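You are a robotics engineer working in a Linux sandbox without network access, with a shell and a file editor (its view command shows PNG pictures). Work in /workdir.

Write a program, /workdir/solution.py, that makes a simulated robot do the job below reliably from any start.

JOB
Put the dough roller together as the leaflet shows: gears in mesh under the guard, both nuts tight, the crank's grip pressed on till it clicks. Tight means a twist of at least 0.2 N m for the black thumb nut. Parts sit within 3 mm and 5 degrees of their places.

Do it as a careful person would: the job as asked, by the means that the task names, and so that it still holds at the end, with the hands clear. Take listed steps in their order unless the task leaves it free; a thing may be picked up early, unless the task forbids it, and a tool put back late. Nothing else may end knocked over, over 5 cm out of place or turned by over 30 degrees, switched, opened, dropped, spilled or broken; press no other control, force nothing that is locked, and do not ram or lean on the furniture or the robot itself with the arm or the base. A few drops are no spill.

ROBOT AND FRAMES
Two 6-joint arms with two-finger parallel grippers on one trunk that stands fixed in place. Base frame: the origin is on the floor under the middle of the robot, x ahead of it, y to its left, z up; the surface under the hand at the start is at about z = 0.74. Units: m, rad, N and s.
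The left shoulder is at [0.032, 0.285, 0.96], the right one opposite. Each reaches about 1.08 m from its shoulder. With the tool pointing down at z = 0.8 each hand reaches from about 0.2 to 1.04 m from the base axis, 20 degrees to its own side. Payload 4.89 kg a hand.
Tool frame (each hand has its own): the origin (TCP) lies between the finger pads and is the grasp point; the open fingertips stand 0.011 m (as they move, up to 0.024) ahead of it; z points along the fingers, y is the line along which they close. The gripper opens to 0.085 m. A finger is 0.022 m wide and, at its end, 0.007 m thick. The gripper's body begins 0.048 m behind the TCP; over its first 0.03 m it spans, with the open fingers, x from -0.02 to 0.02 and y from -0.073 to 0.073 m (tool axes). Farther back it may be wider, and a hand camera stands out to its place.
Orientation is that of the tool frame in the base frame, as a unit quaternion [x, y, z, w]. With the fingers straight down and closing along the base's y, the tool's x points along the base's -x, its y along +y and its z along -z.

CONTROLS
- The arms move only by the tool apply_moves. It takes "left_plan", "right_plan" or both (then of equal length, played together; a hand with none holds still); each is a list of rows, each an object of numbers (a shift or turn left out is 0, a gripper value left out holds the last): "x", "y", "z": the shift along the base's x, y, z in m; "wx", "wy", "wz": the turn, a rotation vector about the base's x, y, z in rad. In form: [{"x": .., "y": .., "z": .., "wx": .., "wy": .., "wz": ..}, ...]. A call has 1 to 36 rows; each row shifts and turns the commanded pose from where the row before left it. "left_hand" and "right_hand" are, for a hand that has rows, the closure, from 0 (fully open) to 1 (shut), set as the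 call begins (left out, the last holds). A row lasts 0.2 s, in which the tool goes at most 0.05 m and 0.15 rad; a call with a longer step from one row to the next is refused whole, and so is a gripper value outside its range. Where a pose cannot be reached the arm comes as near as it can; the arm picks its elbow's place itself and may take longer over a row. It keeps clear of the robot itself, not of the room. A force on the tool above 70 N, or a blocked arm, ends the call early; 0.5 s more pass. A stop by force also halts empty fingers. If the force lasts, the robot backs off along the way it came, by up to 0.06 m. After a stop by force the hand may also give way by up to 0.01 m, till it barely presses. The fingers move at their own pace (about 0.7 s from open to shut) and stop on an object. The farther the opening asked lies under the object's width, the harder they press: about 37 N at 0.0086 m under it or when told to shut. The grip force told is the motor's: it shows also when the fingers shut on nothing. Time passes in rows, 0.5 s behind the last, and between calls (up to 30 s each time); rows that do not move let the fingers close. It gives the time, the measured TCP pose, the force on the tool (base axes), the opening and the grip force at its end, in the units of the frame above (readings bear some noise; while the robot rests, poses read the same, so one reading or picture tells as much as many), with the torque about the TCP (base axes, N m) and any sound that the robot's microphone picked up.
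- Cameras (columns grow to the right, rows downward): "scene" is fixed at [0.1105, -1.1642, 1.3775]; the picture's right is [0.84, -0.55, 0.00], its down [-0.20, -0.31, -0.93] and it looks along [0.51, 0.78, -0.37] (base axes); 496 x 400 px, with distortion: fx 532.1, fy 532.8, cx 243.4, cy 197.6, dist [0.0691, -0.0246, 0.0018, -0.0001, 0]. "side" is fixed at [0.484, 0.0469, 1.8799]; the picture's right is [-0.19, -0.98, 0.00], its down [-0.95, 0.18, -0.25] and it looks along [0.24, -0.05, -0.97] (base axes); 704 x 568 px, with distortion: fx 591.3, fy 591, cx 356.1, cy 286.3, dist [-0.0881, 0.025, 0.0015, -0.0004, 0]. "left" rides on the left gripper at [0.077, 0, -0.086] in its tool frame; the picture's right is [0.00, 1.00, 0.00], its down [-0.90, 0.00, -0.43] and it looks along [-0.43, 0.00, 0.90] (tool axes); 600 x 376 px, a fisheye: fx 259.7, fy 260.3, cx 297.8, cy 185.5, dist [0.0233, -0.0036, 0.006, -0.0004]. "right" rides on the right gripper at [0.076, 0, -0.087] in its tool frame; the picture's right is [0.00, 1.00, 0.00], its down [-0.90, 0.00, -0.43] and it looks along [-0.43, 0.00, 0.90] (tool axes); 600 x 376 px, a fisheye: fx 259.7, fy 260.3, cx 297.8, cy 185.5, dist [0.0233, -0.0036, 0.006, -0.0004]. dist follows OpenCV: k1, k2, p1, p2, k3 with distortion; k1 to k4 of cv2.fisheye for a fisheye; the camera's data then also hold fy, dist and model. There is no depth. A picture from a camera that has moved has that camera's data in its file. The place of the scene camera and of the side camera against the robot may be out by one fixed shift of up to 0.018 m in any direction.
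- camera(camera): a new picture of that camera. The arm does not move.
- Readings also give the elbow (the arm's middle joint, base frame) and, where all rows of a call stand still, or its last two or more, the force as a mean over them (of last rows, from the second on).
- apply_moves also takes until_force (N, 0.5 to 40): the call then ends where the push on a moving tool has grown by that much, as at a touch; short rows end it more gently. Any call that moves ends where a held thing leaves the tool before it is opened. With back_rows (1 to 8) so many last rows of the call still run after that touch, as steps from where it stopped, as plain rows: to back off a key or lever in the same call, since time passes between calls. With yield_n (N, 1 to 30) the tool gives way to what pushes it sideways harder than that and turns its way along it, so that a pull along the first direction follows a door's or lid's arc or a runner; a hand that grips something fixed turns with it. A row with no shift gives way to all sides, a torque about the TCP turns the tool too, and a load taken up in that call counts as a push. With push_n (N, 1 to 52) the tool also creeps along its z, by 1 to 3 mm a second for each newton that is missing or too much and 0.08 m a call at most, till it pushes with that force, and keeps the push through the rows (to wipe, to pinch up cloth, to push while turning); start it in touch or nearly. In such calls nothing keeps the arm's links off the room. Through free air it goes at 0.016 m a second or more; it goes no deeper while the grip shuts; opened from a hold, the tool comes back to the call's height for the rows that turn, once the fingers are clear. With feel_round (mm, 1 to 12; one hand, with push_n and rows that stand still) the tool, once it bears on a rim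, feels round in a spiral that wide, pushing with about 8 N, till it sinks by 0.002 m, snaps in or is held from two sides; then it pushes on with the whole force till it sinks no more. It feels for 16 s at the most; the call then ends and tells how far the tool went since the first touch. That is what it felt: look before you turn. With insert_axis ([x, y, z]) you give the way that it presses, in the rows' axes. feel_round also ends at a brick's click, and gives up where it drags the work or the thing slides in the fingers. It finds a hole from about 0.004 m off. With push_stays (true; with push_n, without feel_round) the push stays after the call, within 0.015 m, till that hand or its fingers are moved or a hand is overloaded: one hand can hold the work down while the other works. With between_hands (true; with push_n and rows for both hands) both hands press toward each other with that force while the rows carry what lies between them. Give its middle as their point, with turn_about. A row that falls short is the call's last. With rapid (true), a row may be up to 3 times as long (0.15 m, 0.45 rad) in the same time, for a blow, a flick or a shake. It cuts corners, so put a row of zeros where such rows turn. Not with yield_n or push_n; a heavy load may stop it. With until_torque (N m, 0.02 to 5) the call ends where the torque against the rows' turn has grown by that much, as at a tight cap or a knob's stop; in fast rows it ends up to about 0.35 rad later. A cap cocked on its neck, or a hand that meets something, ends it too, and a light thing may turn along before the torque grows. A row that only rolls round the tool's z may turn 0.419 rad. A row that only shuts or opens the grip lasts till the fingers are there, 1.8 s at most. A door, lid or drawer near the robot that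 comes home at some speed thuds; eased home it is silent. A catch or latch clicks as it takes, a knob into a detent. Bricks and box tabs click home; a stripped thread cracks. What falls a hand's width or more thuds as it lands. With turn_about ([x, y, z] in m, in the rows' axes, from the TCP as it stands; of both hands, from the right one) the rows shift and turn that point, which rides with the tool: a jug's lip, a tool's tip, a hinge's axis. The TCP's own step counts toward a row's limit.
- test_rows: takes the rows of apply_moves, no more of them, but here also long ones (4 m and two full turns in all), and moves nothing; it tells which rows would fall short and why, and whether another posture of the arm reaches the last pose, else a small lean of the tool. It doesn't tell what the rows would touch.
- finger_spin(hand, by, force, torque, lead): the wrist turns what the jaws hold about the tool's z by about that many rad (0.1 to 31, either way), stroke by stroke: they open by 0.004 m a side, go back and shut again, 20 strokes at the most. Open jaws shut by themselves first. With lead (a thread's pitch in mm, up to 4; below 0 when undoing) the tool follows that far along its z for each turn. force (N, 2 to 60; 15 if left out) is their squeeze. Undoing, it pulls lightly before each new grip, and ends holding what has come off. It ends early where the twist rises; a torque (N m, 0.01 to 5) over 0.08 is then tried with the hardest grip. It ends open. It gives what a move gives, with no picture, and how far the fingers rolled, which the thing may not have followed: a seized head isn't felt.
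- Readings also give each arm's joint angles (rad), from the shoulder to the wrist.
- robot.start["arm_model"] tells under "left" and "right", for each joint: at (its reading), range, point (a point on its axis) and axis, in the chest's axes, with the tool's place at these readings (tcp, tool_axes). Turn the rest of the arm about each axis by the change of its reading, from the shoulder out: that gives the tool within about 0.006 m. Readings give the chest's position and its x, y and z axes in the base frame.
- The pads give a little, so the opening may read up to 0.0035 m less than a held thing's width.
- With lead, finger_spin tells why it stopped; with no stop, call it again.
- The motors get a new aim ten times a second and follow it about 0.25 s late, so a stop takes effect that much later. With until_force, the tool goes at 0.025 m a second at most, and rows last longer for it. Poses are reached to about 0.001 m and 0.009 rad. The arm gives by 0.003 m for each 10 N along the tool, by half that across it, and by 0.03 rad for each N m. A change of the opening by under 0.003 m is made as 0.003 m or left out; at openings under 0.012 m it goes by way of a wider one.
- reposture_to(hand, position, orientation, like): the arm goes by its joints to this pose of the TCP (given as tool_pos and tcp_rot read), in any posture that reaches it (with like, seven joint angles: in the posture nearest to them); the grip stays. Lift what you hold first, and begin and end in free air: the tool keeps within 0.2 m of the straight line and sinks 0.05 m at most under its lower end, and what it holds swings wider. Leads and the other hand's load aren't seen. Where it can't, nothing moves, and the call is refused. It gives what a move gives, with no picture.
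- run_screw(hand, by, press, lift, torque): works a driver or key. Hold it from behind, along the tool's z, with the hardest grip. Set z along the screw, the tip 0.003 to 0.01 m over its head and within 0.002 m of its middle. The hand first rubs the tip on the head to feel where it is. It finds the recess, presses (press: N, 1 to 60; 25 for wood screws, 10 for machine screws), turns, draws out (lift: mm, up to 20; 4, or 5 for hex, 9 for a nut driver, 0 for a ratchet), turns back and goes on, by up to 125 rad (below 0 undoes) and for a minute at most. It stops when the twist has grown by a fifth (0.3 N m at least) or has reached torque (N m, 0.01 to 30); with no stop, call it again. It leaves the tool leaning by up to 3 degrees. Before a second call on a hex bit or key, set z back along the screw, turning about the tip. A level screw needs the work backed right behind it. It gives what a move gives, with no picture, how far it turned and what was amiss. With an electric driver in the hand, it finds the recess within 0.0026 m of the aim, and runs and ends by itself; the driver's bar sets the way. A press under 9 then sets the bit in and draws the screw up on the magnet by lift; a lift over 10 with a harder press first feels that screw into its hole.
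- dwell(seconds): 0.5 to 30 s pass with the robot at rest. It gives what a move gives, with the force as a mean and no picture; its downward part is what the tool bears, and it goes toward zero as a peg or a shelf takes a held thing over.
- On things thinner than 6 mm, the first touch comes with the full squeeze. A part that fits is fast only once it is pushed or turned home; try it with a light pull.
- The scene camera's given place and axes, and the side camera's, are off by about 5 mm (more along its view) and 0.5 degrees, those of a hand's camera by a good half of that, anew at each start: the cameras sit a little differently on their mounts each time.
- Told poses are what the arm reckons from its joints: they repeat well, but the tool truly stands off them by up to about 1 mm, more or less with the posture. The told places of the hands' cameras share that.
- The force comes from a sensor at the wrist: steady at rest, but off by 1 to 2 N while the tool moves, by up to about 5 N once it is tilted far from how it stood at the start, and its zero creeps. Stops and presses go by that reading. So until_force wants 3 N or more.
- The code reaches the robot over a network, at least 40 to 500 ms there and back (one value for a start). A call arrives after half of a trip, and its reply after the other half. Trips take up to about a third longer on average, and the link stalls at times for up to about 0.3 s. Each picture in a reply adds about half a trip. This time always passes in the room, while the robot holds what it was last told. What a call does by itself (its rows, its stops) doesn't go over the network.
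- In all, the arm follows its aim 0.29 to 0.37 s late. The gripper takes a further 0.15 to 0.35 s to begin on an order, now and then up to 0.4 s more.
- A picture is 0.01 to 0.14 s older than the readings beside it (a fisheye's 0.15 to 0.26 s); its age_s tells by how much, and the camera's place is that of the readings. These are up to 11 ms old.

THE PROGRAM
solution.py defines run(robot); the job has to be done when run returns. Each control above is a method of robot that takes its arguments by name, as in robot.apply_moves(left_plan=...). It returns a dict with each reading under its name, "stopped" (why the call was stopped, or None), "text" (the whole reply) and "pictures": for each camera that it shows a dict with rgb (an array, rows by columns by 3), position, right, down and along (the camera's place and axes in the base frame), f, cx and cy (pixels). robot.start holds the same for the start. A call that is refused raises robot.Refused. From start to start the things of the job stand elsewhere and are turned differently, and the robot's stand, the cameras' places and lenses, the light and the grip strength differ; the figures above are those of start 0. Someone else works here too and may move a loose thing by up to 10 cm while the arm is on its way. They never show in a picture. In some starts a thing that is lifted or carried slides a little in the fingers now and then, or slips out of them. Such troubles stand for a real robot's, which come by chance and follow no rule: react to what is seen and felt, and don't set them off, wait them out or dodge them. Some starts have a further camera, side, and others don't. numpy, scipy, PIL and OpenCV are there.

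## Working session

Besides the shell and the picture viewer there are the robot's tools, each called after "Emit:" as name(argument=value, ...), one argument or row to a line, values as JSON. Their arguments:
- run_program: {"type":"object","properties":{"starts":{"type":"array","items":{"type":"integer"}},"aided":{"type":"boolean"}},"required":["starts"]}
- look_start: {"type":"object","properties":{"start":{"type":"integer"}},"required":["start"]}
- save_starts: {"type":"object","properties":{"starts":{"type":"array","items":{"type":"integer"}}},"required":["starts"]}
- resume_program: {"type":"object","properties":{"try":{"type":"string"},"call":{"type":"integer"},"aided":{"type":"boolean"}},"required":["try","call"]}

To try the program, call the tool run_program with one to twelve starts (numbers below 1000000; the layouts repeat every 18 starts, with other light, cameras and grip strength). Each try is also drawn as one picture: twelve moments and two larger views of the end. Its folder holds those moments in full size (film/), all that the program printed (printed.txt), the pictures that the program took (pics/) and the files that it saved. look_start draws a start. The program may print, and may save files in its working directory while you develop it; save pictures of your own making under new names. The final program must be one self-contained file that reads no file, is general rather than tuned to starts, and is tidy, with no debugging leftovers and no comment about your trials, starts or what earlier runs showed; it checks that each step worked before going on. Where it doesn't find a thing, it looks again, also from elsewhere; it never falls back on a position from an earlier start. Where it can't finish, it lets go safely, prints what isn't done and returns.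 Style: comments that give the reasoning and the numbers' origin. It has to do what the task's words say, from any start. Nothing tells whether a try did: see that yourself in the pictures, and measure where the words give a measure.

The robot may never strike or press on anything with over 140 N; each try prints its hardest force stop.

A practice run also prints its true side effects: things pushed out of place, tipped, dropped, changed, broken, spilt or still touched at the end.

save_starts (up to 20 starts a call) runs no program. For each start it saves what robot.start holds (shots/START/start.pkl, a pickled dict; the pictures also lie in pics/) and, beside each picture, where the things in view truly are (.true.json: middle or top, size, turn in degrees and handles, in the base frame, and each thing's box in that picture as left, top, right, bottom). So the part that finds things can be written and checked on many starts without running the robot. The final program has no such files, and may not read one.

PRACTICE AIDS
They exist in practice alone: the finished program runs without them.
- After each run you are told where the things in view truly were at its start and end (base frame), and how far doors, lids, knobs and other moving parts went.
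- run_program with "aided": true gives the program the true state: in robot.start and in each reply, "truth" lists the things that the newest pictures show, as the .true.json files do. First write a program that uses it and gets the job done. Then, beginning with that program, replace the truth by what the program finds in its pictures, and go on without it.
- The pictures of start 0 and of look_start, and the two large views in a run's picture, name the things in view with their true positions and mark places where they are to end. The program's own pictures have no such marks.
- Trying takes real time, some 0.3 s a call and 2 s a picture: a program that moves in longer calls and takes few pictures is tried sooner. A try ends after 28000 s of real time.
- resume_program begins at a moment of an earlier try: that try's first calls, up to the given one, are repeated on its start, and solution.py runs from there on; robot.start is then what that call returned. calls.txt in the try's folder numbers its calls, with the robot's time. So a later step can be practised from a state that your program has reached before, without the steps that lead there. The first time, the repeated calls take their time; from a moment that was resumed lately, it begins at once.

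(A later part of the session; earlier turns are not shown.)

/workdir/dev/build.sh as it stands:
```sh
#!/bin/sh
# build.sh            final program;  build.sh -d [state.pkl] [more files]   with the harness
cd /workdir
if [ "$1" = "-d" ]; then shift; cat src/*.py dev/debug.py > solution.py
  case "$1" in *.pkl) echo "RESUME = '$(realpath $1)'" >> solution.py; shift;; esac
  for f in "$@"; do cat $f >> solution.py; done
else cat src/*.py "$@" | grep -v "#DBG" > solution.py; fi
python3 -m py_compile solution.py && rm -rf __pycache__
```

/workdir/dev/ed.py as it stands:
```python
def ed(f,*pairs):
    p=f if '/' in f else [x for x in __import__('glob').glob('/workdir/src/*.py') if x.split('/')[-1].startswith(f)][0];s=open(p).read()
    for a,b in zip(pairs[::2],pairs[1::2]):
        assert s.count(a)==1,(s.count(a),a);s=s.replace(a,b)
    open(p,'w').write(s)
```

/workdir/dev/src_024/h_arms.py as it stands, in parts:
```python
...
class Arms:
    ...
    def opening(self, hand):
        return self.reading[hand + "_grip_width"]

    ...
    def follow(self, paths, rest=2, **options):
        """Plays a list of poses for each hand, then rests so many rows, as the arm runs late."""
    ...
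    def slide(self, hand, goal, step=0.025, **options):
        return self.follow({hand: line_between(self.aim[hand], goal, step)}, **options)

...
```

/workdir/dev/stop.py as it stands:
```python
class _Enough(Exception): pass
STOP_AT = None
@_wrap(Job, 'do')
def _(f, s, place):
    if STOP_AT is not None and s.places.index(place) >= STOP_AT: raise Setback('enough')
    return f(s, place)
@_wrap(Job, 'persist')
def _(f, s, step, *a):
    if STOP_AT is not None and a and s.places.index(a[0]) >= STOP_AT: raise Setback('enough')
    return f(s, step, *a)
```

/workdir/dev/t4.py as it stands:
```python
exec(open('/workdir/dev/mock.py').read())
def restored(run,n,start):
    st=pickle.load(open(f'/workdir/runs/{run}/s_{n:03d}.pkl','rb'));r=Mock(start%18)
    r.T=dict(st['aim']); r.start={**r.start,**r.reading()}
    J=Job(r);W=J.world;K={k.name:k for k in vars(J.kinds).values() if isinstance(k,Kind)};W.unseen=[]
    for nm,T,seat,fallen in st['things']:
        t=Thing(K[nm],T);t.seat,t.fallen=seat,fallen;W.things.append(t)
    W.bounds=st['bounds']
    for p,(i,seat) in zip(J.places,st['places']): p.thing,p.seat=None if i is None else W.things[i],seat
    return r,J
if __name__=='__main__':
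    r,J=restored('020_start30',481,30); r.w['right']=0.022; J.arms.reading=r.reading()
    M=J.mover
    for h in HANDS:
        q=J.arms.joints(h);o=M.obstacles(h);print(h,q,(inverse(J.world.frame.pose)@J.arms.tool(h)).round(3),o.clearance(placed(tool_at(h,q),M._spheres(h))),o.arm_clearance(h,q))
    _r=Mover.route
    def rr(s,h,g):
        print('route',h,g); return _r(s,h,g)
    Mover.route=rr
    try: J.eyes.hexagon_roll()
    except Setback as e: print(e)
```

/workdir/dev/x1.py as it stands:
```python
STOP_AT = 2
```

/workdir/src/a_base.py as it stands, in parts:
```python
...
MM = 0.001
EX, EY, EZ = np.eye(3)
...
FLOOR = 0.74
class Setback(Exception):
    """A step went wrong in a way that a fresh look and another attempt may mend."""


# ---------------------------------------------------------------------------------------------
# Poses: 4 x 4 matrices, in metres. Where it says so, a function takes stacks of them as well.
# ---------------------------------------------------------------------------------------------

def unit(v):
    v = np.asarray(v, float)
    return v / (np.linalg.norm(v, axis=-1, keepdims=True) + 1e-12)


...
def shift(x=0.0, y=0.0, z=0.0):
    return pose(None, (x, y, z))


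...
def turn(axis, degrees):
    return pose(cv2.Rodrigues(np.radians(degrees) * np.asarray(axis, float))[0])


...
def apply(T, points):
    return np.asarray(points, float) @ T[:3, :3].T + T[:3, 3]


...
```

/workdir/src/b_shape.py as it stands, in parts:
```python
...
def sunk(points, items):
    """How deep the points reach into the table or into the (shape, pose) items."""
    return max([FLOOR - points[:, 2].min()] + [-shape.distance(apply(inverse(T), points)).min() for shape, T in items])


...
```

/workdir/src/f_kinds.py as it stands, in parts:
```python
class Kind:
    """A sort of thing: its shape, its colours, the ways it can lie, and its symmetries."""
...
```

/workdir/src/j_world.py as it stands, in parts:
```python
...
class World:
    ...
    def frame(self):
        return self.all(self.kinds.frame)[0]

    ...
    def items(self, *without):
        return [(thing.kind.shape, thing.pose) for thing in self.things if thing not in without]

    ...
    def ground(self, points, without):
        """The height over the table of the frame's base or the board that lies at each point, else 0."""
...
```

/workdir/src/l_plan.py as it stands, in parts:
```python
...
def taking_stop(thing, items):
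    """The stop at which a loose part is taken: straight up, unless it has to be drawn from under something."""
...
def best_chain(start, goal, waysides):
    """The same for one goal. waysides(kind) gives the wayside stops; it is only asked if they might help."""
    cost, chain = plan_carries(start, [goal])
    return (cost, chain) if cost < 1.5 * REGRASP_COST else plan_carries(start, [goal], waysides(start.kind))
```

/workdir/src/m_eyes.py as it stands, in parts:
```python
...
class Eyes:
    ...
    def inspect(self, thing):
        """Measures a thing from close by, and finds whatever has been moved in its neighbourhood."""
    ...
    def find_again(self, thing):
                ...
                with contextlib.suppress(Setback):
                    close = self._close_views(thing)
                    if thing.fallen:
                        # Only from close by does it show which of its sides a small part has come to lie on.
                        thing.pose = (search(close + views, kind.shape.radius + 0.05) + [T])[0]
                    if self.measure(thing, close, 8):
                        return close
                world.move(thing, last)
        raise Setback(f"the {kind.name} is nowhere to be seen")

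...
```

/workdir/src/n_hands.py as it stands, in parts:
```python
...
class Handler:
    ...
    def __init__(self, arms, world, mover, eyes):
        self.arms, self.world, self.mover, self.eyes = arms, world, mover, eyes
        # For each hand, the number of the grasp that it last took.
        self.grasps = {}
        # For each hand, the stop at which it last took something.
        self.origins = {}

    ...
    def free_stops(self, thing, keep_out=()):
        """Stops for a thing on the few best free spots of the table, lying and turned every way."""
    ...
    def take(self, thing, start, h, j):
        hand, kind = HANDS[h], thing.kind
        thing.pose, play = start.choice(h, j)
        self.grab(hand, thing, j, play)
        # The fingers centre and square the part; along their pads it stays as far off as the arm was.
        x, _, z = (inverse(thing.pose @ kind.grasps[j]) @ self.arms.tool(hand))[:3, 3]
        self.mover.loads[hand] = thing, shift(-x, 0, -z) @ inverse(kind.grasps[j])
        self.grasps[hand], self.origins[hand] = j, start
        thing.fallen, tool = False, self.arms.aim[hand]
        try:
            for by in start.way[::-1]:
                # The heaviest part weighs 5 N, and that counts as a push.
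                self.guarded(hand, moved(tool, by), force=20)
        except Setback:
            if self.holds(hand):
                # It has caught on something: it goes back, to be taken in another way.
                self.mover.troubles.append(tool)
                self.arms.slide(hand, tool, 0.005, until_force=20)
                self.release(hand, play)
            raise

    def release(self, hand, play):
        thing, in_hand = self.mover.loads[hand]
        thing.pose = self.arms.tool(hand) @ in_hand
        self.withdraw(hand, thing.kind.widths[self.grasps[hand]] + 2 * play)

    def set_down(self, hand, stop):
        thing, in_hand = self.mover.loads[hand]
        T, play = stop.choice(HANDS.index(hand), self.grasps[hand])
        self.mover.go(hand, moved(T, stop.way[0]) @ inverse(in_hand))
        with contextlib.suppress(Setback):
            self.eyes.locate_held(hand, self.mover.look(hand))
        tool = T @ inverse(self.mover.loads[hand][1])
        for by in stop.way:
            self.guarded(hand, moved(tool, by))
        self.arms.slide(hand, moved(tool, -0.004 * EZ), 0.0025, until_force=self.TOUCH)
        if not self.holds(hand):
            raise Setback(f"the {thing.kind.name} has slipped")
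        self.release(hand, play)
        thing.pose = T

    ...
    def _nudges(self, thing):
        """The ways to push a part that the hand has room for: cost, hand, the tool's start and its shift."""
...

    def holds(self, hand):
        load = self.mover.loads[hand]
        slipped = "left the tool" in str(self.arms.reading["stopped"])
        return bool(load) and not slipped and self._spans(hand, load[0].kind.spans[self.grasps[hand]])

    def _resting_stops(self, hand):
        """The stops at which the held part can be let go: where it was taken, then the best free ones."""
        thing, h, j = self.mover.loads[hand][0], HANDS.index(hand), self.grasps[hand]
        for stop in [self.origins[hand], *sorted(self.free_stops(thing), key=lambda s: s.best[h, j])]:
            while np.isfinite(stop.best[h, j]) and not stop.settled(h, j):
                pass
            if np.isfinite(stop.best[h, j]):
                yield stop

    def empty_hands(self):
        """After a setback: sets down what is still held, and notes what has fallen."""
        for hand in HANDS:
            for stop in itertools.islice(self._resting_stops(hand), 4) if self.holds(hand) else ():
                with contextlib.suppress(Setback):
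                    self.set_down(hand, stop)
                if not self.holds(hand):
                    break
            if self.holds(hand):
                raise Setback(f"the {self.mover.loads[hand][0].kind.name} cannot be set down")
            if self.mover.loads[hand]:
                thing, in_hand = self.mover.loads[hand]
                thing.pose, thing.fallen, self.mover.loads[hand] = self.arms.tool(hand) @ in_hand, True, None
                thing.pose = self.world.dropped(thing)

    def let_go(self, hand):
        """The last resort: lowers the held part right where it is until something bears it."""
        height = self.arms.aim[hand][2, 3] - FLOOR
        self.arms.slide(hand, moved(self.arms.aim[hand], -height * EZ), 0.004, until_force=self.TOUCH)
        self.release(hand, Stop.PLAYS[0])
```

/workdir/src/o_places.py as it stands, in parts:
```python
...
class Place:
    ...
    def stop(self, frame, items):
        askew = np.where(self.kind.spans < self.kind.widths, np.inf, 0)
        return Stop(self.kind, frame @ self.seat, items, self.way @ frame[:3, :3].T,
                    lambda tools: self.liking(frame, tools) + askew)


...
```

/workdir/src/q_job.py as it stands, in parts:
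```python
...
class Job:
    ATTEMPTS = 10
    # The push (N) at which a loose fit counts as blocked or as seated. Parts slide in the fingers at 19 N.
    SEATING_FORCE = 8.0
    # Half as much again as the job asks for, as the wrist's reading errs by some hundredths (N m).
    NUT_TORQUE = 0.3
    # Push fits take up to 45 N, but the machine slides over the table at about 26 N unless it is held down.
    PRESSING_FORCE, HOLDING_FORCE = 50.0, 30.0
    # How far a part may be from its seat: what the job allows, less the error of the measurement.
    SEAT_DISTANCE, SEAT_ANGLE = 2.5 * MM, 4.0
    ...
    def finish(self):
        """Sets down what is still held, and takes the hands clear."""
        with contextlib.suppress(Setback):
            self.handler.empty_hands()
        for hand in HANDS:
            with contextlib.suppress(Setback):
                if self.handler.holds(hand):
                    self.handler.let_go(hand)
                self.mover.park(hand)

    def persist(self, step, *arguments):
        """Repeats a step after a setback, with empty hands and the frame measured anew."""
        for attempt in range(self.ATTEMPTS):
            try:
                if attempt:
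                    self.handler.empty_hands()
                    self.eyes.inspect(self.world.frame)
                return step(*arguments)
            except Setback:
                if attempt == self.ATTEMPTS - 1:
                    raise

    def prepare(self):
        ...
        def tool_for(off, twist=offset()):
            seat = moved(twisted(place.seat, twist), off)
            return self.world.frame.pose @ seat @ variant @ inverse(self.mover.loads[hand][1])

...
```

```bash
cd /workdir; grep -h -A4 -E "^\[[0-9]+\]    \. .*left the tool" runs/02[014]_*/log.txt runs/019*/log.txt | grep -E "^\[[0-9]+\]    \. " | cut -c1-150; grep -h -A8 "grab.*dough table" runs/024*/log.txt | grep "_hand': 1.0" | sed 's/.* w/w/' | sort | uniq -c; grep -h "_hand': 1.0" runs/024*/log.txt | sed 's/.* w/w/' | sort -V | uniq -c | head -8
```

```text
[542]    . apply 16 {} t=1405.1 F[-1.7  3.6 -1.3] M[-0.25 -0.18 -0.23] w35.5 stopped in row 10 (right hand): the held thing left the tool; the command
[545]    . apply 5 {'right_hand': 0.0} t=1417.2 F[-1.9  1.9 -0.3] M[-0.21 -0.26 -0.09] w85.2  
[281]    . apply 36 {} t=953.1 F[ 0.6 -0.4  0.2] M[0.03 0.07 0.05] w0.0 stopped in row 9 (right hand): the held thing left the tool; the commanded pos
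[284]    . apply 5 {'left_hand': 0.0} t=967.4 F[0.5 1.6 0.4] M[-0.23  0.11 -0.06] w85.1  
[270]    . apply 36 {} t=727.0 F[-0.1 -0.7 -0.8] M[ 0.12 -0.05  0.02] w0.0 stopped in row 7 (right hand): the held thing left the tool; the commanded 
[272]    . apply 5 {'right_hand': 0.0} t=732.6 F[ 0.2 -0.8 -0.1] M[0.13 0.02 0.  ] w84.8  
[148]    . apply 20 {} t=451.2 F[0.4 0.5 0. ] M[-0.1   0.05  0.01] w0.0 stopped in row 6 (left hand): the held thing left the tool; the commanded pose
[150]    . apply 5 {'left_hand': 0.0} t=456.5 F[0.3 0.3 0.4] M[-0.07  0.05 -0.01] w85.2  
[93]    . apply 36 {} t=326.6 F[0.1 0.6 0. ] M[-0.06  0.03  0.01] w0.0 F[  2.   -1.8 -15.9] M[-0.21 -0.64  0.15] w15.7 stopped in row 11 (left hand): 
[94]    . apply 17 {'until_force': 25} t=329.3 F[1.1 0.6 0.3] M[-0.08  0.15 -0.03] w0.0 F[  1.3  -3.2 -15. ] M[-0.2  -0.54  0.02] w14.3 stopped in row
[95]    . apply 5 {'left_hand': 0.6329411764705883} t=332.1 F[ 0.6  0.9 -0.5] M[-0.15  0.11 -0.02] w30.8  
[96]    . apply 5 {'right_hand': 0.6329411764705883} t=335.1 F[-0.1  0.   0.3] M[-0.03  0.   -0.01] w30.8  
[102]    . apply 5 {'left_hand': 0.0} t=363.9 F[-0.2  0.4  0.4] M[-0.04  0.01 -0.02] w85.1  
[403]    . apply 36 {} t=1332.8 F[ 0.8  0.8 -0.5] M[-0.12  0.12 -0.04] w0.0 stopped in row 8 (left hand): the held thing left the tool; the commanded 
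[405]    . apply 5 {'left_hand': 0.0} t=1339.0 F[0.6 1.2 0.5] M[-0.18  0.11 -0.08] w84.8  thud, thud
[518]    . apply 22 {'until_force': 5.0} t=1828.3 F[ 0.2 -1.5  1.4] M[0.11 0.07 0.05] w0.0 stopped in row 5 (left hand): the held thing left the tool;
[520]    . apply 5 {'left_hand': 0.0} t=1834.8 F[-0.4 -0.6 -0.2] M[ 0.07 -0.06  0.04] w85.3  
[263]    . apply 25 {} t=810.7 F[-0.3  0.6 -1. ] M[-0.02 -0.05  0.01] w0.0 stopped in row 7 (right hand): the held thing left the tool; the commanded 
[265]    . apply 5 {'right_hand': 0.0} t=817.4 F[ 1.1  0.3 -0.7] M[-0.03  0.13 -0.02] w84.6  
[145]    . apply 36 {} t=496.1 F[ 0.7  0.3 -0.1] M[-0.04  0.09 -0.01] w0.0 stopped in row 15 (left hand): the held thing left the tool; the commanded 
[147]    . apply 5 {'left_hand': 0.0} t=501.6 F[-0.2  0.  -0.1] M[ 0.01 -0.02 -0.02] w85.3  
[357]    . apply 12 {'until_force': 20} t=1215.7 F[0.3 0.1 0.2] M[ 0.03  0.04 -0.01] w44.0 stopped in row 8 (right hand): the held thing left the tool
[360]    . apply 5 {'left_hand': 0.0} t=1228.3 F[ 0.2 -0.1  0.5] M[0.02 0.02 0.  ] w85.3  
[145]    . apply 12 {'until_force': 20} t=426.2 F[ 0.4 -1.2 -0.6] M[0.16 0.04 0.  ] w0.0 stopped in row 8 (right hand): the held thing left the tool; 
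[148]    . apply 5 {'left_hand': 0.0} t=439.9 F[ 0.  -1.  -0.1] M[0.13 0.   0.04] w85.1  
[334]    . apply 35 {} t=977.2 F[-0.6  0.2  0.7] M[-0.02 -0.1   0.  ] w42.2 stopped in row 35 (left hand): the held thing left the tool; the commanded
[336]    . apply 5 {'left_hand': 0.0} t=983.2 F[-1.  -0.5 -0.8] M[ 0.07 -0.16  0.01] w84.8  
[500]    . apply 25 {} t=1549.3 F[-0.3 -0.6 -0.6] M[ 0.08 -0.06  0.  ] w0.0 stopped in row 17 (left hand): the held thing left the tool; the commanded
[502]    . apply 5 {'left_hand': 0.0} t=1554.2 F[-0.7  0.3 -0.5] M[-0.06 -0.1  -0.01] w85.1  
[609]    . apply 36 {} t=1928.4 F[-1.1  0.9  0.1] M[-0.1  -0.18  0.1 ] w0.0 stopped in row 24 (left hand): the held thing left the tool; the commanded
[611]    . apply 5 {'left_hand': 0.0} t=1933.5 F[-1.1  0.9  0.1] M[-0.09 -0.16  0.02] w85.1  
[140]    . apply 12 {'until_force': 20} t=394.1 F[1.6 0.2 0.4] M[-0.04  0.23  0.  ] w0.0 stopped in row 7 (right hand): the held thing left the tool; 
[143]    . apply 5 {'left_hand': 0.0} t=406.6 F[-0.1 -0.1  0.7] M[0.01 0.02 0.01] w84.8  
[115]    . apply 35 {} t=338.0 F[-0.6 -0.2  0.1] M[ 0.04 -0.11 -0.01] w0.0 stopped in row 18 (left hand): the held thing left the tool; the commanded 
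[117]    . apply 5 {'left_hand': 0.0} t=343.1 F[0.5 1.  1.3] M[-0.16  0.07 -0.04] w85.3  
[511]    . apply 25 {} t=1773.4 F[-2.  -0.1 -0.8] M[-0.04 -0.3   0.05] w0.0 stopped in row 12 (left hand): the held thing left the tool; the commanded
[513]    . apply 5 {'left_hand': 0.0} t=1780.3 F[-1.1 -1.1 -1.3] M[ 0.13 -0.18  0.05] w85.1  
[347]    . apply 12 {'until_force': 20} t=971.2 F[ 0.8 -0.2  0.5] M[ 0.01  0.12 -0.02] w39.6 stopped in row 8 (right hand): the held thing left the to
      5 w3.9  
      6 w4.0  
      5 w4.1  
      2 w4.2  
     16 w0.0  
      5 w3.9  
      6 w4.0  
      5 w4.1  
      2 w4.2  
      4 w13.9  
      2 w14.0  
      6 w14.1  
```

```bash
cd /workdir/dev; cat > e2.py <<'EOF'
from ed import ed
ed('a_', '''    """A step went wrong in a way that a fresh look and another attempt may mend."""
''', '''    """A step went wrong in a way that a fresh look and another attempt may mend."""

    # How many of a step's attempts this uses up.
    weight = 1


class Missing(Setback):
    """A thing was looked for everywhere, and from several sides, in vain."""

    weight = 4
''')
ed('m_', '''raise Setback(f"the {kind.name} is nowhere to be seen")''', '''raise Missing(f"the {kind.name} is nowhere to be seen")''')
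ed('q_', '''        for attempt in range(self.ATTEMPTS):
            try:
                if attempt:
                    self.handler.empty_hands()
                    self.eyes.inspect(self.world.frame)
                return step(*arguments)
            except Setback:
                if attempt == self.ATTEMPTS - 1:
                    raise
''', '''        used = 0
        while True:
            try:
                if used:
                    self.handler.empty_hands()
                    self.eyes.inspect(self.world.frame)
                return step(*arguments)
            except Setback as setback:
                used += setback.weight
                if used >= self.ATTEMPTS:
                    raise
''', '''    ATTEMPTS = 10''', '''    ATTEMPTS = 12''', '''                if self.handler.holds(hand):
                    self.handler.let_go(hand)''', '''                if self.handler.keeps(hand):
                    self.handler.let_go(hand)''', '''            if self.handler.holds(hand):
                self.mover.troubles.append(tool_for(0))''', '''            if self.handler.keeps(hand):
                self.mover.troubles.append(tool_for(0))''')
ed('n_', '''        # For each hand, the stop at which it last took something.
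''', '''        # For each hand, a list of the stop at which it last took something; empty if that had fallen there.
''', '''        self.grasps[hand], self.origins[hand] = j, start
''', '''        self.grasps[hand], self.origins[hand] = j, [] if thing.fallen else [start]
''', '''            if self.holds(hand):
                # It has caught''', '''            if self.keeps(hand):
                # It has caught or turned in the fingers: it goes back, to be taken in another way.
                self.mover.troubles.append(tool)
                self.arms.slide(hand, tool, 0.005, until_force=self.TOUCH + 2)
                self.release(hand, play)
            raise
@@''', '''        if not self.holds(hand):
            raise Setback(f"the {thing.kind.name} has slipped")
        self.release(hand, play)
''', '''        thing.fallen = not self.holds(hand)
        if not self.keeps(hand):
            raise Setback(f"the {thing.kind.name} has slipped")
        self.release(hand, play)
''', '''    def holds(self, hand):
''', '''    def holds(self, hand):
        """Whether the hand has a load, and still has it as it took it."""
''', '''    def _resting_stops(self, hand):''', '''    def keeps(self, hand):
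        """Whether the hand has a load in any way: one that has slid may be caught again by a narrower part."""
        if self.mover.loads[hand] and not self.holds(hand):
            # The fingers may still be closing.
            self.arms.follow({hand: [self.arms.aim[hand]]}, rest=5)
        return bool(self.mover.loads[hand]) and self.arms.opening(hand) > 2 * MM

    def _resting_stops(self, hand):''', '''        for stop in [self.origins[hand], *sorted(self.free_stops(thing), key=lambda s: s.best[h, j])]:''',
'''        for stop in self.origins[hand] * self.holds(hand) + sorted(self.free_stops(thing), key=lambda s: s.best[h, j]):''',
'''            for stop in itertools.islice(self._resting_stops(hand), 4) if self.holds(hand) else ():
                with contextlib.suppress(Setback):
                    self.set_down(hand, stop)
                if not self.holds(hand):
                    break
            if self.holds(hand):
''', '''            for stop in itertools.islice(self._resting_stops(hand), 4) if self.keeps(hand) else ():
                with contextlib.suppress(Setback):
                    self.set_down(hand, stop)
                if not self.keeps(hand):
                    break
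            if self.keeps(hand):
''')
import re
p='/workdir/src/n_hands.py';s=open(p).read();a=s.index('@@');b=s.index('            raise\n',a)+len('            raise\n');s=s[:a]+s[b:];open(p,'w').write(s)
ed('/workdir/dev/stop.py', 'STOP_AT = None', '''STOP_AT = None
Missing.weight = 100''')
EOF
python3 e2.py; sed -n '/def take/,/def set_aside/p' ../src/n_hands.py
```

```text
    def take(self, thing, start, h, j):
        hand, kind = HANDS[h], thing.kind
        thing.pose, play = start.choice(h, j)
        self.grab(hand, thing, j, play)
        # The fingers centre and square the part; along their pads it stays as far off as the arm was.
        x, _, z = (inverse(thing.pose @ kind.grasps[j]) @ self.arms.tool(hand))[:3, 3]
        self.mover.loads[hand] = thing, shift(-x, 0, -z) @ inverse(kind.grasps[j])
        self.grasps[hand], self.origins[hand] = j, [] if thing.fallen else [start]
        thing.fallen, tool = False, self.arms.aim[hand]
        try:
            for by in start.way[::-1]:
                # The heaviest part weighs 5 N, and that counts as a push.
                self.guarded(hand, moved(tool, by), force=20)
        except Setback:
            if self.keeps(hand):
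                # It has caught or turned in the fingers: it goes back, to be taken in another way.
                self.mover.troubles.append(tool)
                self.arms.slide(hand, tool, 0.005, until_force=self.TOUCH + 2)
                self.release(hand, play)
            raise

    def release(self, hand, play):
        thing, in_hand = self.mover.loads[hand]
        thing.pose = self.arms.tool(hand) @ in_hand
        self.withdraw(hand, thing.kind.widths[self.grasps[hand]] + 2 * play)

    def set_down(self, hand, stop):
        thing, in_hand = self.mover.loads[hand]
        T, play = stop.choice(HANDS.index(hand), self.grasps[hand])
        self.mover.go(hand, moved(T, stop.way[0]) @ inverse(in_hand))
        with contextlib.suppress(Setback):
            self.eyes.locate_held(hand, self.mover.look(hand))
        tool = T @ inverse(self.mover.loads[hand][1])
        for by in stop.way:
            self.guarded(hand, moved(tool, by))
        self.arms.slide(hand, moved(tool, -0.004 * EZ), 0.0025, until_force=self.TOUCH)
        thing.fallen = not self.holds(hand)
        if not self.keeps(hand):
            raise Setback(f"the {thing.kind.name} has slipped")
        self.release(hand, play)
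        thing.pose = T

    def set_aside(self, thing, keep_out):
```

```bash
cd /workdir; dev/build.sh -d runs/024_start45/s_130.pkl dev/stop.py dev/x1.py
```

```text
(no output)
```

Emit:
resume_program(
  try="024_start45",
  call=130,
)

```text
start 45: the program ran to its end; ended at 923 s after 144 calls; force stops 0; side effects: none; picture: runs/026_start45/film.png
truly, at the start (base frame, m): blue roller frame middle [0.768, 0.033, 0.833], turned 83.0 degrees; long drive roller middle [0.789, 0.362, 0.769], turned 52.0 degrees; short top roller middle [0.856, 0.334, 0.769], turned 54.0 degrees; top plate middle [0.694, -0.231, 0.76], turned -94.0 degrees; red gear guard middle [0.568, -0.144, 0.813], turned -65.0 degrees; bronze bearing block middle [0.594, -0.005, 0.758], turned 109.0 degrees; black keeper block middle [0.913, -0.442, 0.753], turned -59.0 degrees; white dough table middle [0.794, -0.201, 0.798], turned -90.0 degrees; bronze bearing block middle [0.948, -0.152, 0.758], turned 89.0 degrees; black keeper block middle [0.708, -0.495, 0.753], turned -144.0 degrees; white dough table middle [0.846, -0.356, 0.798], turned 3.0 degrees; roller crank middle [0.611, 0.243, 0.76], turned -91.0 degrees; black thumb nut middle [0.538, 0.214, 0.747], turned -163.0 degrees; black thumb nut middle [0.613, 0.051, 0.747], turned -166.0 degrees; walnut crank grip middle [0.555, 0.42, 0.751], turned -93.0 degrees; beech parts board middle [0.691, -0.276, 0.754], turned -94.0 degrees
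truly, at the end (base frame, m): blue roller frame middle [0.768, 0.033, 0.833], turned 83.0 degrees; long drive roller middle [0.766, 0.014, 0.838], turned 173.0 degrees; short top roller middle [0.856, 0.334, 0.769], turned 111.0 degrees; top plate middle [0.694, -0.231, 0.76], turned -94.0 degrees; red gear guard middle [0.568, -0.144, 0.813], turned -65.0 degrees; bronze bearing block middle [0.776, 0.099, 0.863], turned 84.0 degrees; black keeper block middle [0.913, -0.442, 0.753], turned -59.0 degrees; white dough table middle [0.794, -0.201, 0.798], turned -90.0 degrees; bronze bearing block middle [0.948, -0.152, 0.758], turned 89.0 degrees; black keeper block middle [0.708, -0.495, 0.753], turned -144.0 degrees; white dough table middle [0.846, -0.356, 0.798], turned 3.0 degrees; roller crank middle [0.611, 0.243, 0.76], turned -91.0 degrees; black thumb nut middle [0.538, 0.214, 0.747], turned -163.0 degrees; black thumb nut middle [0.613, 0.051, 0.747], turned -166.0 degrees; walnut crank grip middle [0.555, 0.42, 0.751], turned -93.0 degrees
Stopped: enough. Not done: bronze block at the crank's end, top roller, keeper at the gears' end, keeper at the crank's end, guard, top plate, thumb nut at the gears' end, thumb nut at the crank's end, dough table, dough table, crank, crank's grip.
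calls 274 setbacks ['stopped in row 5 (left hand): the held thing left ']
```

```bash
cd /workdir; head -60 runs/026_start45/log.txt | cut -c1-200
```

```text
[130] STEP <lambda>  t=378.5 cpu1
[130] STEP <lambda> bronze block at the gears' end t=378.5 cpu1
[130] FIND AGAIN bronze block
[141]   measure bronze block [139, 141] False q0.17 lead0 [0. 0. 0.] [0. 0. 0.]
[145]   measure bronze block [143, 145] True q1.13 lead33 [ 0.29 -0.24 -0.45] [ 1.19 -0.94 -0.12]
[145]   found [ 0.24 -0.82  0.54] [-0.42  0.32  0.64]
[145]  grab left bronze block lean22 w47.0 play4 [ 1.88 -0.34 18.29]
[147]    . apply 5 {'left_hand': 0.3529411764705883} t=476.7 F[ 0.1 -0.4  0.9] M[ 0.09 -0.01  0.01] w55.1  
[150]   measure bronze block [150] True q1.00 lead66 [-1.15  0.24  0.58] [-0.05  0.09 -0.54]
[151]    . apply 3 {'until_force': 7.0} t=487.8 F[-1.5 -0.6  1.9] M[ 0.   -0.2  -0.05] w55.1  
[152]    . apply 11 {'until_force': 7.0} t=490.7 F[-2.4 -0.5  2.1] M[-0.02 -0.36 -0.11] w55.1  
[153]    . apply 5 {'left_hand': 1.0} t=492.9 F[-2.1 -0.6  1.9] M[ 0.   -0.3  -0.08] w47.9  
[154]    . apply 8 {'until_force': 20} t=494.2 F[-1.7 -0.8  0.9] M[ 0.05 -0.2  -0.04] w34.6 stopped in row 5 (left hand): the held thing left the tool; the commanded pose is now the measured one 
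[156]    . apply 6 {'until_force': 7.0} t=497.5 F[-0.2 -3.5  1.2] M[-0.03 -0.2  -0.06] w34.6 stopped in row 4 (left hand): the force on the tool changed by as much as was asked; the commanded pose now
[157]    . apply 5 {'left_hand': 0.3529411764705883} t=499.6 F[-1.8 -1.2  1. ] M[ 0.1  -0.26 -0.06] w54.7  
[158] SETBACK stopped in row 5 (left hand): the held thing left the tool; the commanded pose is now the measured one < do fill take guarded >
[160]    . apply 5 {'left_hand': 0.0} t=507.0 F[-0.4  0.2  1. ] M[-0.04 -0.08 -0.02] w85.3  
[163]   measure frame [161, 163] True q0.96 lead0 [0.1  0.21 0.06] [-0.07 -0.06  0.12]
[163] FIND AGAIN bronze block
[180]   measure bronze block [178, 180] True q0.92 lead36 [ 0.4  -0.33 -0.38] [-0.67 -1.31 -0.21]
[180]   found [ 7.52 10.4  -6.65] [-24.82  -7.71 -32.02]
[180] STEP <lambda> bronze block at the gears' end t=583.1 cpu106
[180] FIND AGAIN bronze block
[190]   measure bronze block [188, 190] False q0.12 lead0 [0. 0. 0.] [0. 0. 0.]
[194]   measure bronze block [192, 194] True q1.18 lead32 [-0.03 -0.28 -0.39] [-0.63 -0.66  0.23]
[194]   found [-0.82  0.1   0.7 ] [1.73 3.53 0.34]
[194]  grab left bronze block lean37 w47.0 play9 [ 1.53 -0.64 18.81]
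[196]    . apply 5 {'left_hand': 0.23529411764705888} t=696.4 F[-0.7 -0.3  0.3] M[ 0.03 -0.1   0.  ] w65.2  
[198]   measure bronze block [198] True q1.07 lead67 [-0.17  1.29 -1.02] [ 0.55 -3.73 -0.54]
[199]    . apply 3 {'until_force': 7.0} t=705.3 F[1.2 3.5 3.5] M[-0.27  0.36 -0.32] w65.2  
[200]    . apply 11 {'until_force': 7.0} t=708.2 F[1.6 4.1 4.4] M[-0.32  0.49 -0.39] w65.2  
[201]    . apply 5 {'left_hand': 1.0} t=710.6 F[1.2 3.9 3.7] M[-0.26  0.33 -0.34] w34.6  
[202]    . apply 12 {'until_force': 20} t=713.7 F[1.3 3.4 1.9] M[-0.24  0.37 -0.34] w34.6  
[202]  set_down left [534.67 111.15 750.45]
[204]   HELD 1 61 99 SLID [-5.97 -0.08  9.72  0.05  6.03  0.02] 0.56 0.97
[204]   held q0.97 [-7.18 -0.04  9.61] [-0.14  8.67  0.22]
[205]    . apply 5 {'until_force': 7.0} t=723.0 F[0.5 3.4 3. ] M[-0.36  0.49 -0.35] w34.6  
[206]    . apply 22 {'until_force': 5.0} t=727.9 F[-0.1  3.8  4.8] M[-0.39  0.44 -0.43] w34.6 stopped in row 22 (left hand): the force on the tool changed by as much as was asked; the commanded pose n
[207]    . apply 5 {'left_hand': 0.23529411764705888} t=730.6 F[-0.3  3.8  4.7] M[-0.41  0.39 -0.42] w65.2  
[210]    . apply 5 {'left_hand': 0.0} t=738.6 F[-0.2  0.6  1.4] M[-0.09 -0.06 -0.01] w85.3  
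[213]   measure bronze block [211, 213] False q0.30 lead67 [0. 0. 0.] [0. 0. 0.]
[213] FIND AGAIN bronze block
[223]   measure bronze block [221, 223] True q0.91 lead47 [-0.    0.2  -0.07] [ 0.   -0.01 -0.54]
[223]   found [-4.33  9.91 -0.12] [  0.    -0.01 -30.18]
[223]  grab right bronze block lean30 w34.3 play9 [-0.   0.  17.7]
[225]    . apply 5 {'right_hand': 0.38470588235294123} t=777.6 F[1.1 0.8 0. ] M[-0.11  0.15  0.02] w51.8  
[228]   measure bronze block [228] True q1.31 lead79 [ 1.57 -0.66 -0.01] [ 0.    0.01 -0.19]
[229]    . apply 3 {'until_force': 7.0} t=788.4 F[ 1.3  1.4 -0.3] M[-0.15  0.15  0.11] w52.6  
[230]    . apply 11 {'until_force': 7.0} t=791.3 F[1.5 1.2 0.3] M[-0.13  0.13  0.11] w51.8  
[231]    . apply 5 {'right_hand': 1.0} t=793.4 F[0.9 2.5 3. ] M[-0.21  0.12  0.12] w34.6  
[232]    . apply 12 {'until_force': 20} t=796.6 F[ 1.6  1.1 -1.9] M[-0.1   0.17  0.08] w34.6  
[232]  set_down right [ 590. -220.  740.]
[235]   HELD 1 220 227  [-1.24  0.02  1.67  0.01 -0.37 -0.05] 1.36 1.42
[235]   held q1.36 [-1.06  0.32  0.41] [-0.18  0.07  0.29]
[236]    . apply 3 {'until_force': 7.0} t=811.3 F[ 1.5  1.  -0.8] M[-0.1   0.11  0.22] w34.6  
[237]    . apply 22 {'until_force': 5.0} t=815.9 F[2.1 1.2 1.2] M[-0.05  0.2   0.25] w34.6 stopped in row 20 (right hand): the force on the tool changed by as much as was asked; the commanded pose now
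[238]    . apply 5 {'right_hand': 0.38470588235294123} t=818.2 F[1.9 1.1 0.7] M[-0.08  0.15  0.24] w51.8  
[241]    . apply 5 {'right_hand': 0.0} t=828.2 F[ 1.4  1.  -0.2] M[-0.13  0.18  0.  ] w85.3  
[244]   measure bronze block [242, 244] True q1.06 lead85 [ 0.17 -0.16 -0.06] [-0.   -0.01  0.81]
[244]  grab right bronze block lean15 w20.9 play9 [ 0.   -2.59 19.74]
```

```bash
cd /workdir/dev; cat > cover.py <<'EOF'
exec(open('/workdir/dev/t4.py').read().split("if __name__")[0])
import time,collections,re
from multiprocessing import Pool
def one(a):
    run,start,name,seed=a
    n=[int(m[1]) for l in open(f'/workdir/runs/{run}/log.txt') for m in [re.match(r'\[(\d+)\] STEP do '+name,l)] if m][0]
    r,J=restored(run,n,start);W=J.world;F=W.frame.pose;p=[p for p in J.places if not p.filled][0];t=[x for x in W.loose if x.kind is p.kind][0];p.thing=t
    R=np.random.default_rng(seed);out=[]
    while len(out)<8:
        x,y=R.uniform(-.15,.17),R.uniform(-.13,.13);k=R.integers(len(t.kind.rests));P=apply(F,[x,y,0]);g=W.ground(P[None],[t])[0]
        t.pose=shift(P[0],P[1],FLOOR+g)@turn(EZ,R.uniform(0,360))@t.kind.rests[k]
        if sunk(apply(t.pose,np.r_[t.kind.spheres[:,:3],t.kind.patches[0][1]]),W.items(t))>.001: continue
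        t0=time.time();items=W.items(t);s=taking_stop(t,items);c,ch=best_chain(s,p.stop(F,items),lambda _:J.handler.free_stops(t))
        res='plan%d'%len(ch)+('a' if ch and t.kind.spans[ch[0][3]]<t.kind.widths[ch[0][3]] else '')
        if not ch:
            N=list(J.handler._nudges(t));res='nudge %.0f'%min(x[0] for x in N) if N else 'NONE'
        out.append((run,p.name,round(x*1e3),round(y*1e3),int(k),res,round(time.time()-t0)))
    return out
jobs=[(f'024_start{s}',s,n,s*7+i) for s in (43,46,48,49,50,53) for i,n in enumerate(('bronze','keeper','thumb','crank ',"crank's"))]
with Pool(2) as p: R=sum(p.map(one,jobs,1),[])
print(collections.Counter((x[1][:7],x[5].split()[0]) for x in R))
for x in R:
    if x[5][:4]!='plan':print(x)
print(max(x[-1] for x in R))
EOF
time timeout 570 python3 cover.py
```

```text
Counter({('crank', 'plan2'): 27, ('bronze ', 'plan2'): 26, ("crank's", 'plan2'): 23, ('keeper ', 'plan1'): 15, ('thumb n', 'plan2'): 15, ('keeper ', 'plan2'): 14, ('bronze ', 'plan1'): 13, ("crank's", 'plan1'): 11, ('keeper ', 'plan3'): 11, ('thumb n', 'nudge'): 10, ('thumb n', 'plan1'): 10, ('thumb n', 'plan3'): 10, ("crank's", 'NONE'): 9, ('crank', 'plan3'): 8, ('crank', 'nudge'): 6, ('crank', 'NONE'): 5, ("crank's", 'nudge'): 5, ('keeper ', 'plan2a'): 4, ('bronze ', 'nudge'): 3, ('bronze ', 'plan3'): 3, ('thumb n', 'NONE'): 3, ('bronze ', 'plan2a'): 2, ('keeper ', 'nudge'): 2, ('keeper ', 'NONE'): 2, ('crank', 'plan1'): 2, ('bronze ', 'plan3a'): 1})
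('024_start43', "thumb nut at the gears' end", 118, -78, 1, 'nudge -5', 13)
('024_start43', "thumb nut at the gears' end", 50, -42, 2, 'nudge 2', 9)
('024_start43', "thumb nut at the gears' end", 68, -33, 1, 'nudge 6', 7)
('024_start43', "thumb nut at the gears' end", 89, -43, 2, 'nudge 6', 4)
('024_start43', 'crank', 0, -72, 2, 'nudge 17', 3)
('024_start43', "crank's grip", -41, 18, 0, 'NONE', 6)
('024_start46', "bronze block at the gears' end", -51, -6, 0, 'nudge 20', 4)
('024_start46', "keeper at the gears' end", 154, 26, 0, 'nudge 1', 3)
('024_start46', "thumb nut at the gears' end", 32, 88, 1, 'nudge -4', 8)
('024_start46', "thumb nut at the gears' end", 30, 4, 2, 'nudge 19', 15)
('024_start46', 'crank', -54, 39, 1, 'NONE', 1)
('024_start46', 'crank', -1, -11, 2, 'NONE', 2)
('024_start46', "crank's grip", -10, 46, 2, 'nudge 20', 6)
('024_start46', "crank's grip", 31, -40, 1, 'nudge 22', 7)
('024_start46', "crank's grip", -44, -26, 1, 'NONE', 5)
('024_start48', "keeper at the gears' end", -59, -11, 2, 'NONE', 5)
('024_start48', 'crank', 170, 69, 2, 'nudge -2', 2)
('024_start48', 'crank', 36, 1, 0, 'NONE', 2)
('024_start48', "crank's grip", 30, 17, 1, 'NONE', 5)
('024_start48', "crank's grip", 23, -28, 1, 'NONE', 6)
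('024_start48', "crank's grip", -33, -55, 1, 'NONE', 3)
('024_start49', "bronze block at the gears' end", -73, 40, 3, 'nudge 18', 3)
('024_start49', "bronze block at the gears' end", 54, -19, 2, 'nudge 18', 7)
('024_start49', "keeper at the gears' end", 147, 125, 2, 'nudge 18', 3)
('024_start49', "thumb nut at the gears' end", 58, -27, 2, 'nudge 6', 13)
('024_start49', "thumb nut at the gears' end", 61, 14, 2, 'NONE', 10)
('024_start49', "thumb nut at the gears' end", -67, 57, 2, 'nudge 3', 6)
('024_start49', 'crank', 5, -6, 1, 'NONE', 5)
('024_start49', 'crank', -121, -123, 2, 'nudge -2', 2)
('024_start49', "crank's grip", -60, 28, 2, 'NONE', 9)
('024_start49', "crank's grip", -22, 1, 1, 'NONE', 5)
('024_start50', "keeper at the gears' end", 57, 1, 2, 'NONE', 5)
('024_start50', "thumb nut at the gears' end", -60, 18, 1, 'NONE', 7)
('024_start50', 'crank', 144, -71, 2, 'nudge 0', 2)
('024_start50', 'crank', -72, 78, 2, 'nudge 18', 2)
('024_start50', "crank's grip", 65, 104, 1, 'nudge 7', 4)
('024_start50', "crank's grip", -56, 103, 1, 'nudge 8', 4)
('024_start50', "crank's grip", 16, 105, 0, 'NONE', 2)
('024_start53', "thumb nut at the gears' end", 73, 39, 1, 'nudge 4', 7)
('024_start53', "thumb nut at the gears' end", 128, 38, 1, 'NONE', 3)
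('024_start53', "thumb nut at the gears' end", 78, 84, 1, 'nudge -5', 13)
('024_start53', 'crank', 96, -28, 2, 'NONE', 1)
('024_start53', 'crank', 119, 83, 1, 'nudge 6', 3)
('024_start53', "crank's grip", -44, -1, 1, 'NONE', 3)
('024_start53', "crank's grip", -25, -40, 1, 'nudge 20', 5)
15
real	5m59.013s
user	11m40.471s
sys	0m1.070s
```

```bash
cd /workdir; cat > dev/x1.py <<'EOF'
STOP_AT = 2
Kind.pinch_askew = lambda s: None
EOF
dev/build.sh -d runs/024_start45/s_130.pkl dev/stop.py dev/x1.py
```

```text
(no output)
```

Emit:
resume_program(
  try="024_start45",
  call=130,
)

```text
start 45: the program ran to its end; ended at 626 s after 66 calls; force stops 0; side effects: dr bearing0 is still touched; picture: runs/027_start45/film.png
truly, at the start (base frame, m): blue roller frame middle [0.768, 0.033, 0.833], turned 83.0 degrees; long drive roller middle [0.789, 0.362, 0.769], turned 52.0 degrees; short top roller middle [0.856, 0.334, 0.769], turned 54.0 degrees; top plate middle [0.694, -0.231, 0.76], turned -94.0 degrees; red gear guard middle [0.568, -0.144, 0.813], turned -65.0 degrees; bronze bearing block middle [0.594, -0.005, 0.758], turned 109.0 degrees; black keeper block middle [0.913, -0.442, 0.753], turned -59.0 degrees; white dough table middle [0.794, -0.201, 0.798], turned -90.0 degrees; bronze bearing block middle [0.948, -0.152, 0.758], turned 89.0 degrees; black keeper block middle [0.708, -0.495, 0.753], turned -144.0 degrees; white dough table middle [0.846, -0.356, 0.798], turned 3.0 degrees; roller crank middle [0.611, 0.243, 0.76], turned -91.0 degrees; black thumb nut middle [0.538, 0.214, 0.747], turned -163.0 degrees; black thumb nut middle [0.613, 0.051, 0.747], turned -166.0 degrees; walnut crank grip middle [0.555, 0.42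, 0.751], turned -93.0 degrees; beech parts board middle [0.691, -0.276, 0.754], turned -94.0 degrees
truly, at the end (base frame, m): blue roller frame middle [0.768, 0.033, 0.833], turned 83.0 degrees; long drive roller middle [0.765, 0.014, 0.838], turned -7.0 degrees; short top roller middle [0.856, 0.334, 0.769], turned 111.0 degrees; top plate middle [0.694, -0.231, 0.76], turned -94.0 degrees; red gear guard middle [0.568, -0.144, 0.813], turned -65.0 degrees; bronze bearing block middle [0.798, 0.095, 0.958], turned -97.0 degrees; black keeper block middle [0.913, -0.442, 0.753], turned -59.0 degrees; white dough table middle [0.794, -0.201, 0.798], turned -90.0 degrees; bronze bearing block middle [0.948, -0.152, 0.758], turned 89.0 degrees; black keeper block middle [0.708, -0.495, 0.753], turned -144.0 degrees; white dough table middle [0.846, -0.356, 0.798], turned 3.0 degrees; roller crank middle [0.611, 0.243, 0.76], turned -91.0 degrees; black thumb nut middle [0.538, 0.214, 0.747], turned -163.0 degrees; black thumb nut middle [0.613, 0.051, 0.747], turned -166.0 degrees; walnut crank grip middle [0.555, 0.42, 0.751], turned -93.0 degrees; beech parts board middle [0.823, 0.351, 0.748], turned -104.0 degrees
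ne 2753, in finish
    self.handler.empty_hands()
    ~~~~~~~~~~~~~~~~~~~~~~~~^^
  File "solution.py", line 2384, in empty_hands
    for stop in itertools.islice(self._resting_stops(hand), 4) if self.keeps(hand) else ():
                ^^^^^^^^^^^^^^^^^^^^^^^^^^^^^^^^^^^^^^^^^^^^^^^^^^^^^^^^^^^^^^^^^^^^^^^^^^
  File "solution.py", line 2375, in _resting_stops
    for stop in self.origins[hand] * self.holds(hand) + sorted(self.free_stops(thing), key=lambda s: s.best[h, j]):
                ~~~~~~~~~~~~~~~~~~~^~~~~~~~~~~~~~~~~~
TypeError: can't multiply sequence by non-int of type 'numpy.bool'

calls 196 setbacks ['stopped in row 5 (left hand): the force on the too']
```

```bash
cd /workdir; head -50 runs/027_start45/log.txt | cut -c1-200; ls runs/024_start42/s_*
```

```text
[130] STEP <lambda>  t=378.5 cpu1
[130] STEP <lambda> bronze block at the gears' end t=378.5 cpu1
[130] FIND AGAIN bronze block
[140]   measure bronze block [138, 140] True q1.12 lead38 [ 0.14  0.06 -0.09] [ 0.76 -0.61 -0.28]
[140]   found [ 0.01 -0.06  0.43] [ 0.25 -0.01  0.25]
[140] NUDGE bronze block [30.14 42.96 31.01]
[141]    . apply 5 {'left_hand': 1.0} t=443.9 F[-0.7  0.5  2.4] M[-0.15 -0.04 -0.03] w0.0  
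[144]    . apply 11 {'until_force': 7.0} t=455.9 F[-1.2  4.5  5.9] M[-0.39  0.56 -0.55] w0.0  
[145]    . apply 16 {'until_force': 8.0} t=458.8 F[-0.2  5.2  5.9] M[-0.45  0.66 -0.65] w0.0 stopped in row 12 (left hand): the force on the tool changed by as much as was asked; the commanded pose no
[147]   nudged [-5.57 36.    3.37] [0. 0. 0.]
[147] FIND AGAIN bronze block
[149]    . apply 5 {'left_hand': 0.0} t=468.9 F[-0.2  1.3  2.3] M[-0.19  0.07 -0.09] w85.3  
[158]   measure bronze block [156, 158] True q0.85 lead34 [ 0.17  0.03 -0.18] [-0.28 -0.44  0.01]
[158]   found [23.17  1.95 -2.47] [ 6.37  4.4  -2.47]
[158]  grab left bronze block lean58 w35.4 play9 [ 0.  -5.  17.7]
[159]    . apply 5 {'left_hand': 0.371764705882353} t=528.9 F[-0.4 -0.6  0. ] M[ 0.08 -0.08 -0.02] w53.3  
[162]   measure bronze block [162] True q1.05 lead42 [-0.83  0.07  1.32] [-0.65  0.78  0.59]
[163]    . apply 3 {'until_force': 7.0} t=540.7 F[2.2 5.8 4.2] M[-0.05  0.45 -0.64] w53.3  
[164]    . apply 11 {'until_force': 7.0} t=543.6 F[1.8 5.7 4.3] M[-0.02  0.41 -0.57] w53.3  
[165]    . apply 5 {'left_hand': 1.0} t=545.8 F[2.3 6.4 4.2] M[-0.11  0.41 -0.6 ] w36.0  
[166]    . apply 12 {'until_force': 20} t=548.9 F[2.2 5.8 2.7] M[-0.06  0.43 -0.65] w36.0  
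[166]  set_down left [541.15 135.33 757.15]
[168]   HELD 1 281 284  [-0.69 -0.04  0.94 -0.04  0.54  0.06] 1.51 1.52
[168]   held q1.51 [ 0.85 -0.03  0.7 ] [-0.18 -1.52  0.07]
[169]    . apply 3 {'until_force': 7.0} t=558.6 F[-0.2 -0.3 -0.4] M[ 0.03 -0.04 -0.02] w36.0  
[170]    . apply 22 {'until_force': 5.0} t=563.3 F[-0.7 -0.7  1.2] M[ 0.08 -0.16  0.02] w36.0 stopped in row 21 (left hand): the force on the tool changed by as much as was asked; the commanded pose n
[171]    . apply 5 {'left_hand': 0.371764705882353} t=565.6 F[-0.3 -0.5  0.5] M[ 0.08 -0.09  0.02] w53.6  
[174]    . apply 5 {'left_hand': 0.0} t=571.8 F[-0.6 -0.7  0.4] M[ 0.09 -0.13 -0.01] w85.3  
[177]   measure bronze block [175, 177] True q0.96 lead47 [ 1.67  0.26 -0.08] [-0.   -0.    0.19]
[177]  grab left bronze block lean45 w20.9 play9 [ 0.   -4.24 25.16]
[178]    . apply 5 {'left_hand': 0.5423529411764707} t=581.2 F[ 0.9  1.1 -0.3] M[-0.14  0.13 -0.04] w39.2  
[180]   measure bronze block [180] True q1.12 lead37 [ 0.36 -0.67 -0.  ] [ 0.01  0.   -0.31]
[181]    . apply 3 {'until_force': 7.0} t=588.5 F[-4.5 -1.6 -0.4] M[ 0.21 -0.41 -0.48] w39.2  
[182]    . apply 11 {'until_force': 7.0} t=591.4 F[-4.5 -1.8 -0.6] M[ 0.27 -0.43 -0.49] w39.2  
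[183]    . apply 5 {'left_hand': 1.0} t=593.7 F[-3.9 -1.9  0.1] M[ 0.26 -0.42 -0.46] w20.9  
[184]    . apply 12 {'until_force': 20} t=596.9 F[-4.9 -2.5 -2.9] M[ 0.39 -0.41 -0.59] w20.9  
[186]   frame q1.19 [-0.05  0.04 -0.37] [-0.04  0.07  0.19]
[186]   HELD 1 64 95 SLID [-8.52 -0.61 10.17  0.09  0.4  -0.64] 0.76 0.89
[188]   side 188 [-132.79  -99.95  115.94] [ 0.49 -0.71  0.57  0.02 -0.03 -0.1 ]
[188]   HELD 2 89 115  [-7.78 -1.    9.31  0.8   0.03 -0.25] 0.52 0.48
[188]   held q0.52 [ 0.72  1.07 -0.34] [-0.8   4.86  0.41]
[191]   settle 3 [-0.06  0.28 -0.16] [-0.24  0.04  0.11]
[192]   frame q1.15 [-0.02 -0.03  0.12] [-0.   -0.    0.01]
[192]   HELD 1 73 80  [-1.2   0.06  4.81  0.49 13.96 -0.2 ] 0.86 0.7
[192]   held q0.86 [-0.03  0.11 -0.01] [-0.3   0.09  0.06]
[194]   settle 2 [-0.11  0.38 -0.04] [ 0.23 -0.27 -0.23]
[195]    . apply 8 {'until_force': 7.0} t=624.6 F[0.1 4.9 3.7] M[-0.41  0.54 -0.54] w20.9 stopped in row 5 (left hand): the force on the tool changed by as much as was asked; the commanded pose now li
[196] SETBACK stopped in row 5 (left hand): the force on the tool changed by as much as was asked; the commanded pose now lies on the row's line, as far along as the tool got < do fill fit_in guarded 
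[196] Traceback (most recent call last):
  File "solution.py", line 3071, in run
runs/024_start42/s_074.pkl
runs/024_start42/s_105.pkl
runs/024_start42/s_132.pkl
runs/024_start42/s_151.pkl
runs/024_start42/s_193.pkl
runs/024_start42/s_223.pkl
runs/024_start42/s_251.pkl
runs/024_start42/s_276.pkl
runs/024_start42/s_301.pkl
runs/024_start42/s_349.pkl
runs/024_start42/s_460.pkl
runs/024_start42/s_486.pkl
runs/024_start42/s_515.pkl
runs/024_start42/s_573.pkl
runs/024_start42/s_634.pkl
runs/024_start42/s_693.pkl
runs/024_start42/s_719.pkl
runs/024_start42/s_744.pkl
runs/024_start42/s_765.pkl
runs/024_start42/s_791.pkl
runs/024_start42/s_816.pkl
runs/024_start42/s_838.pkl
```

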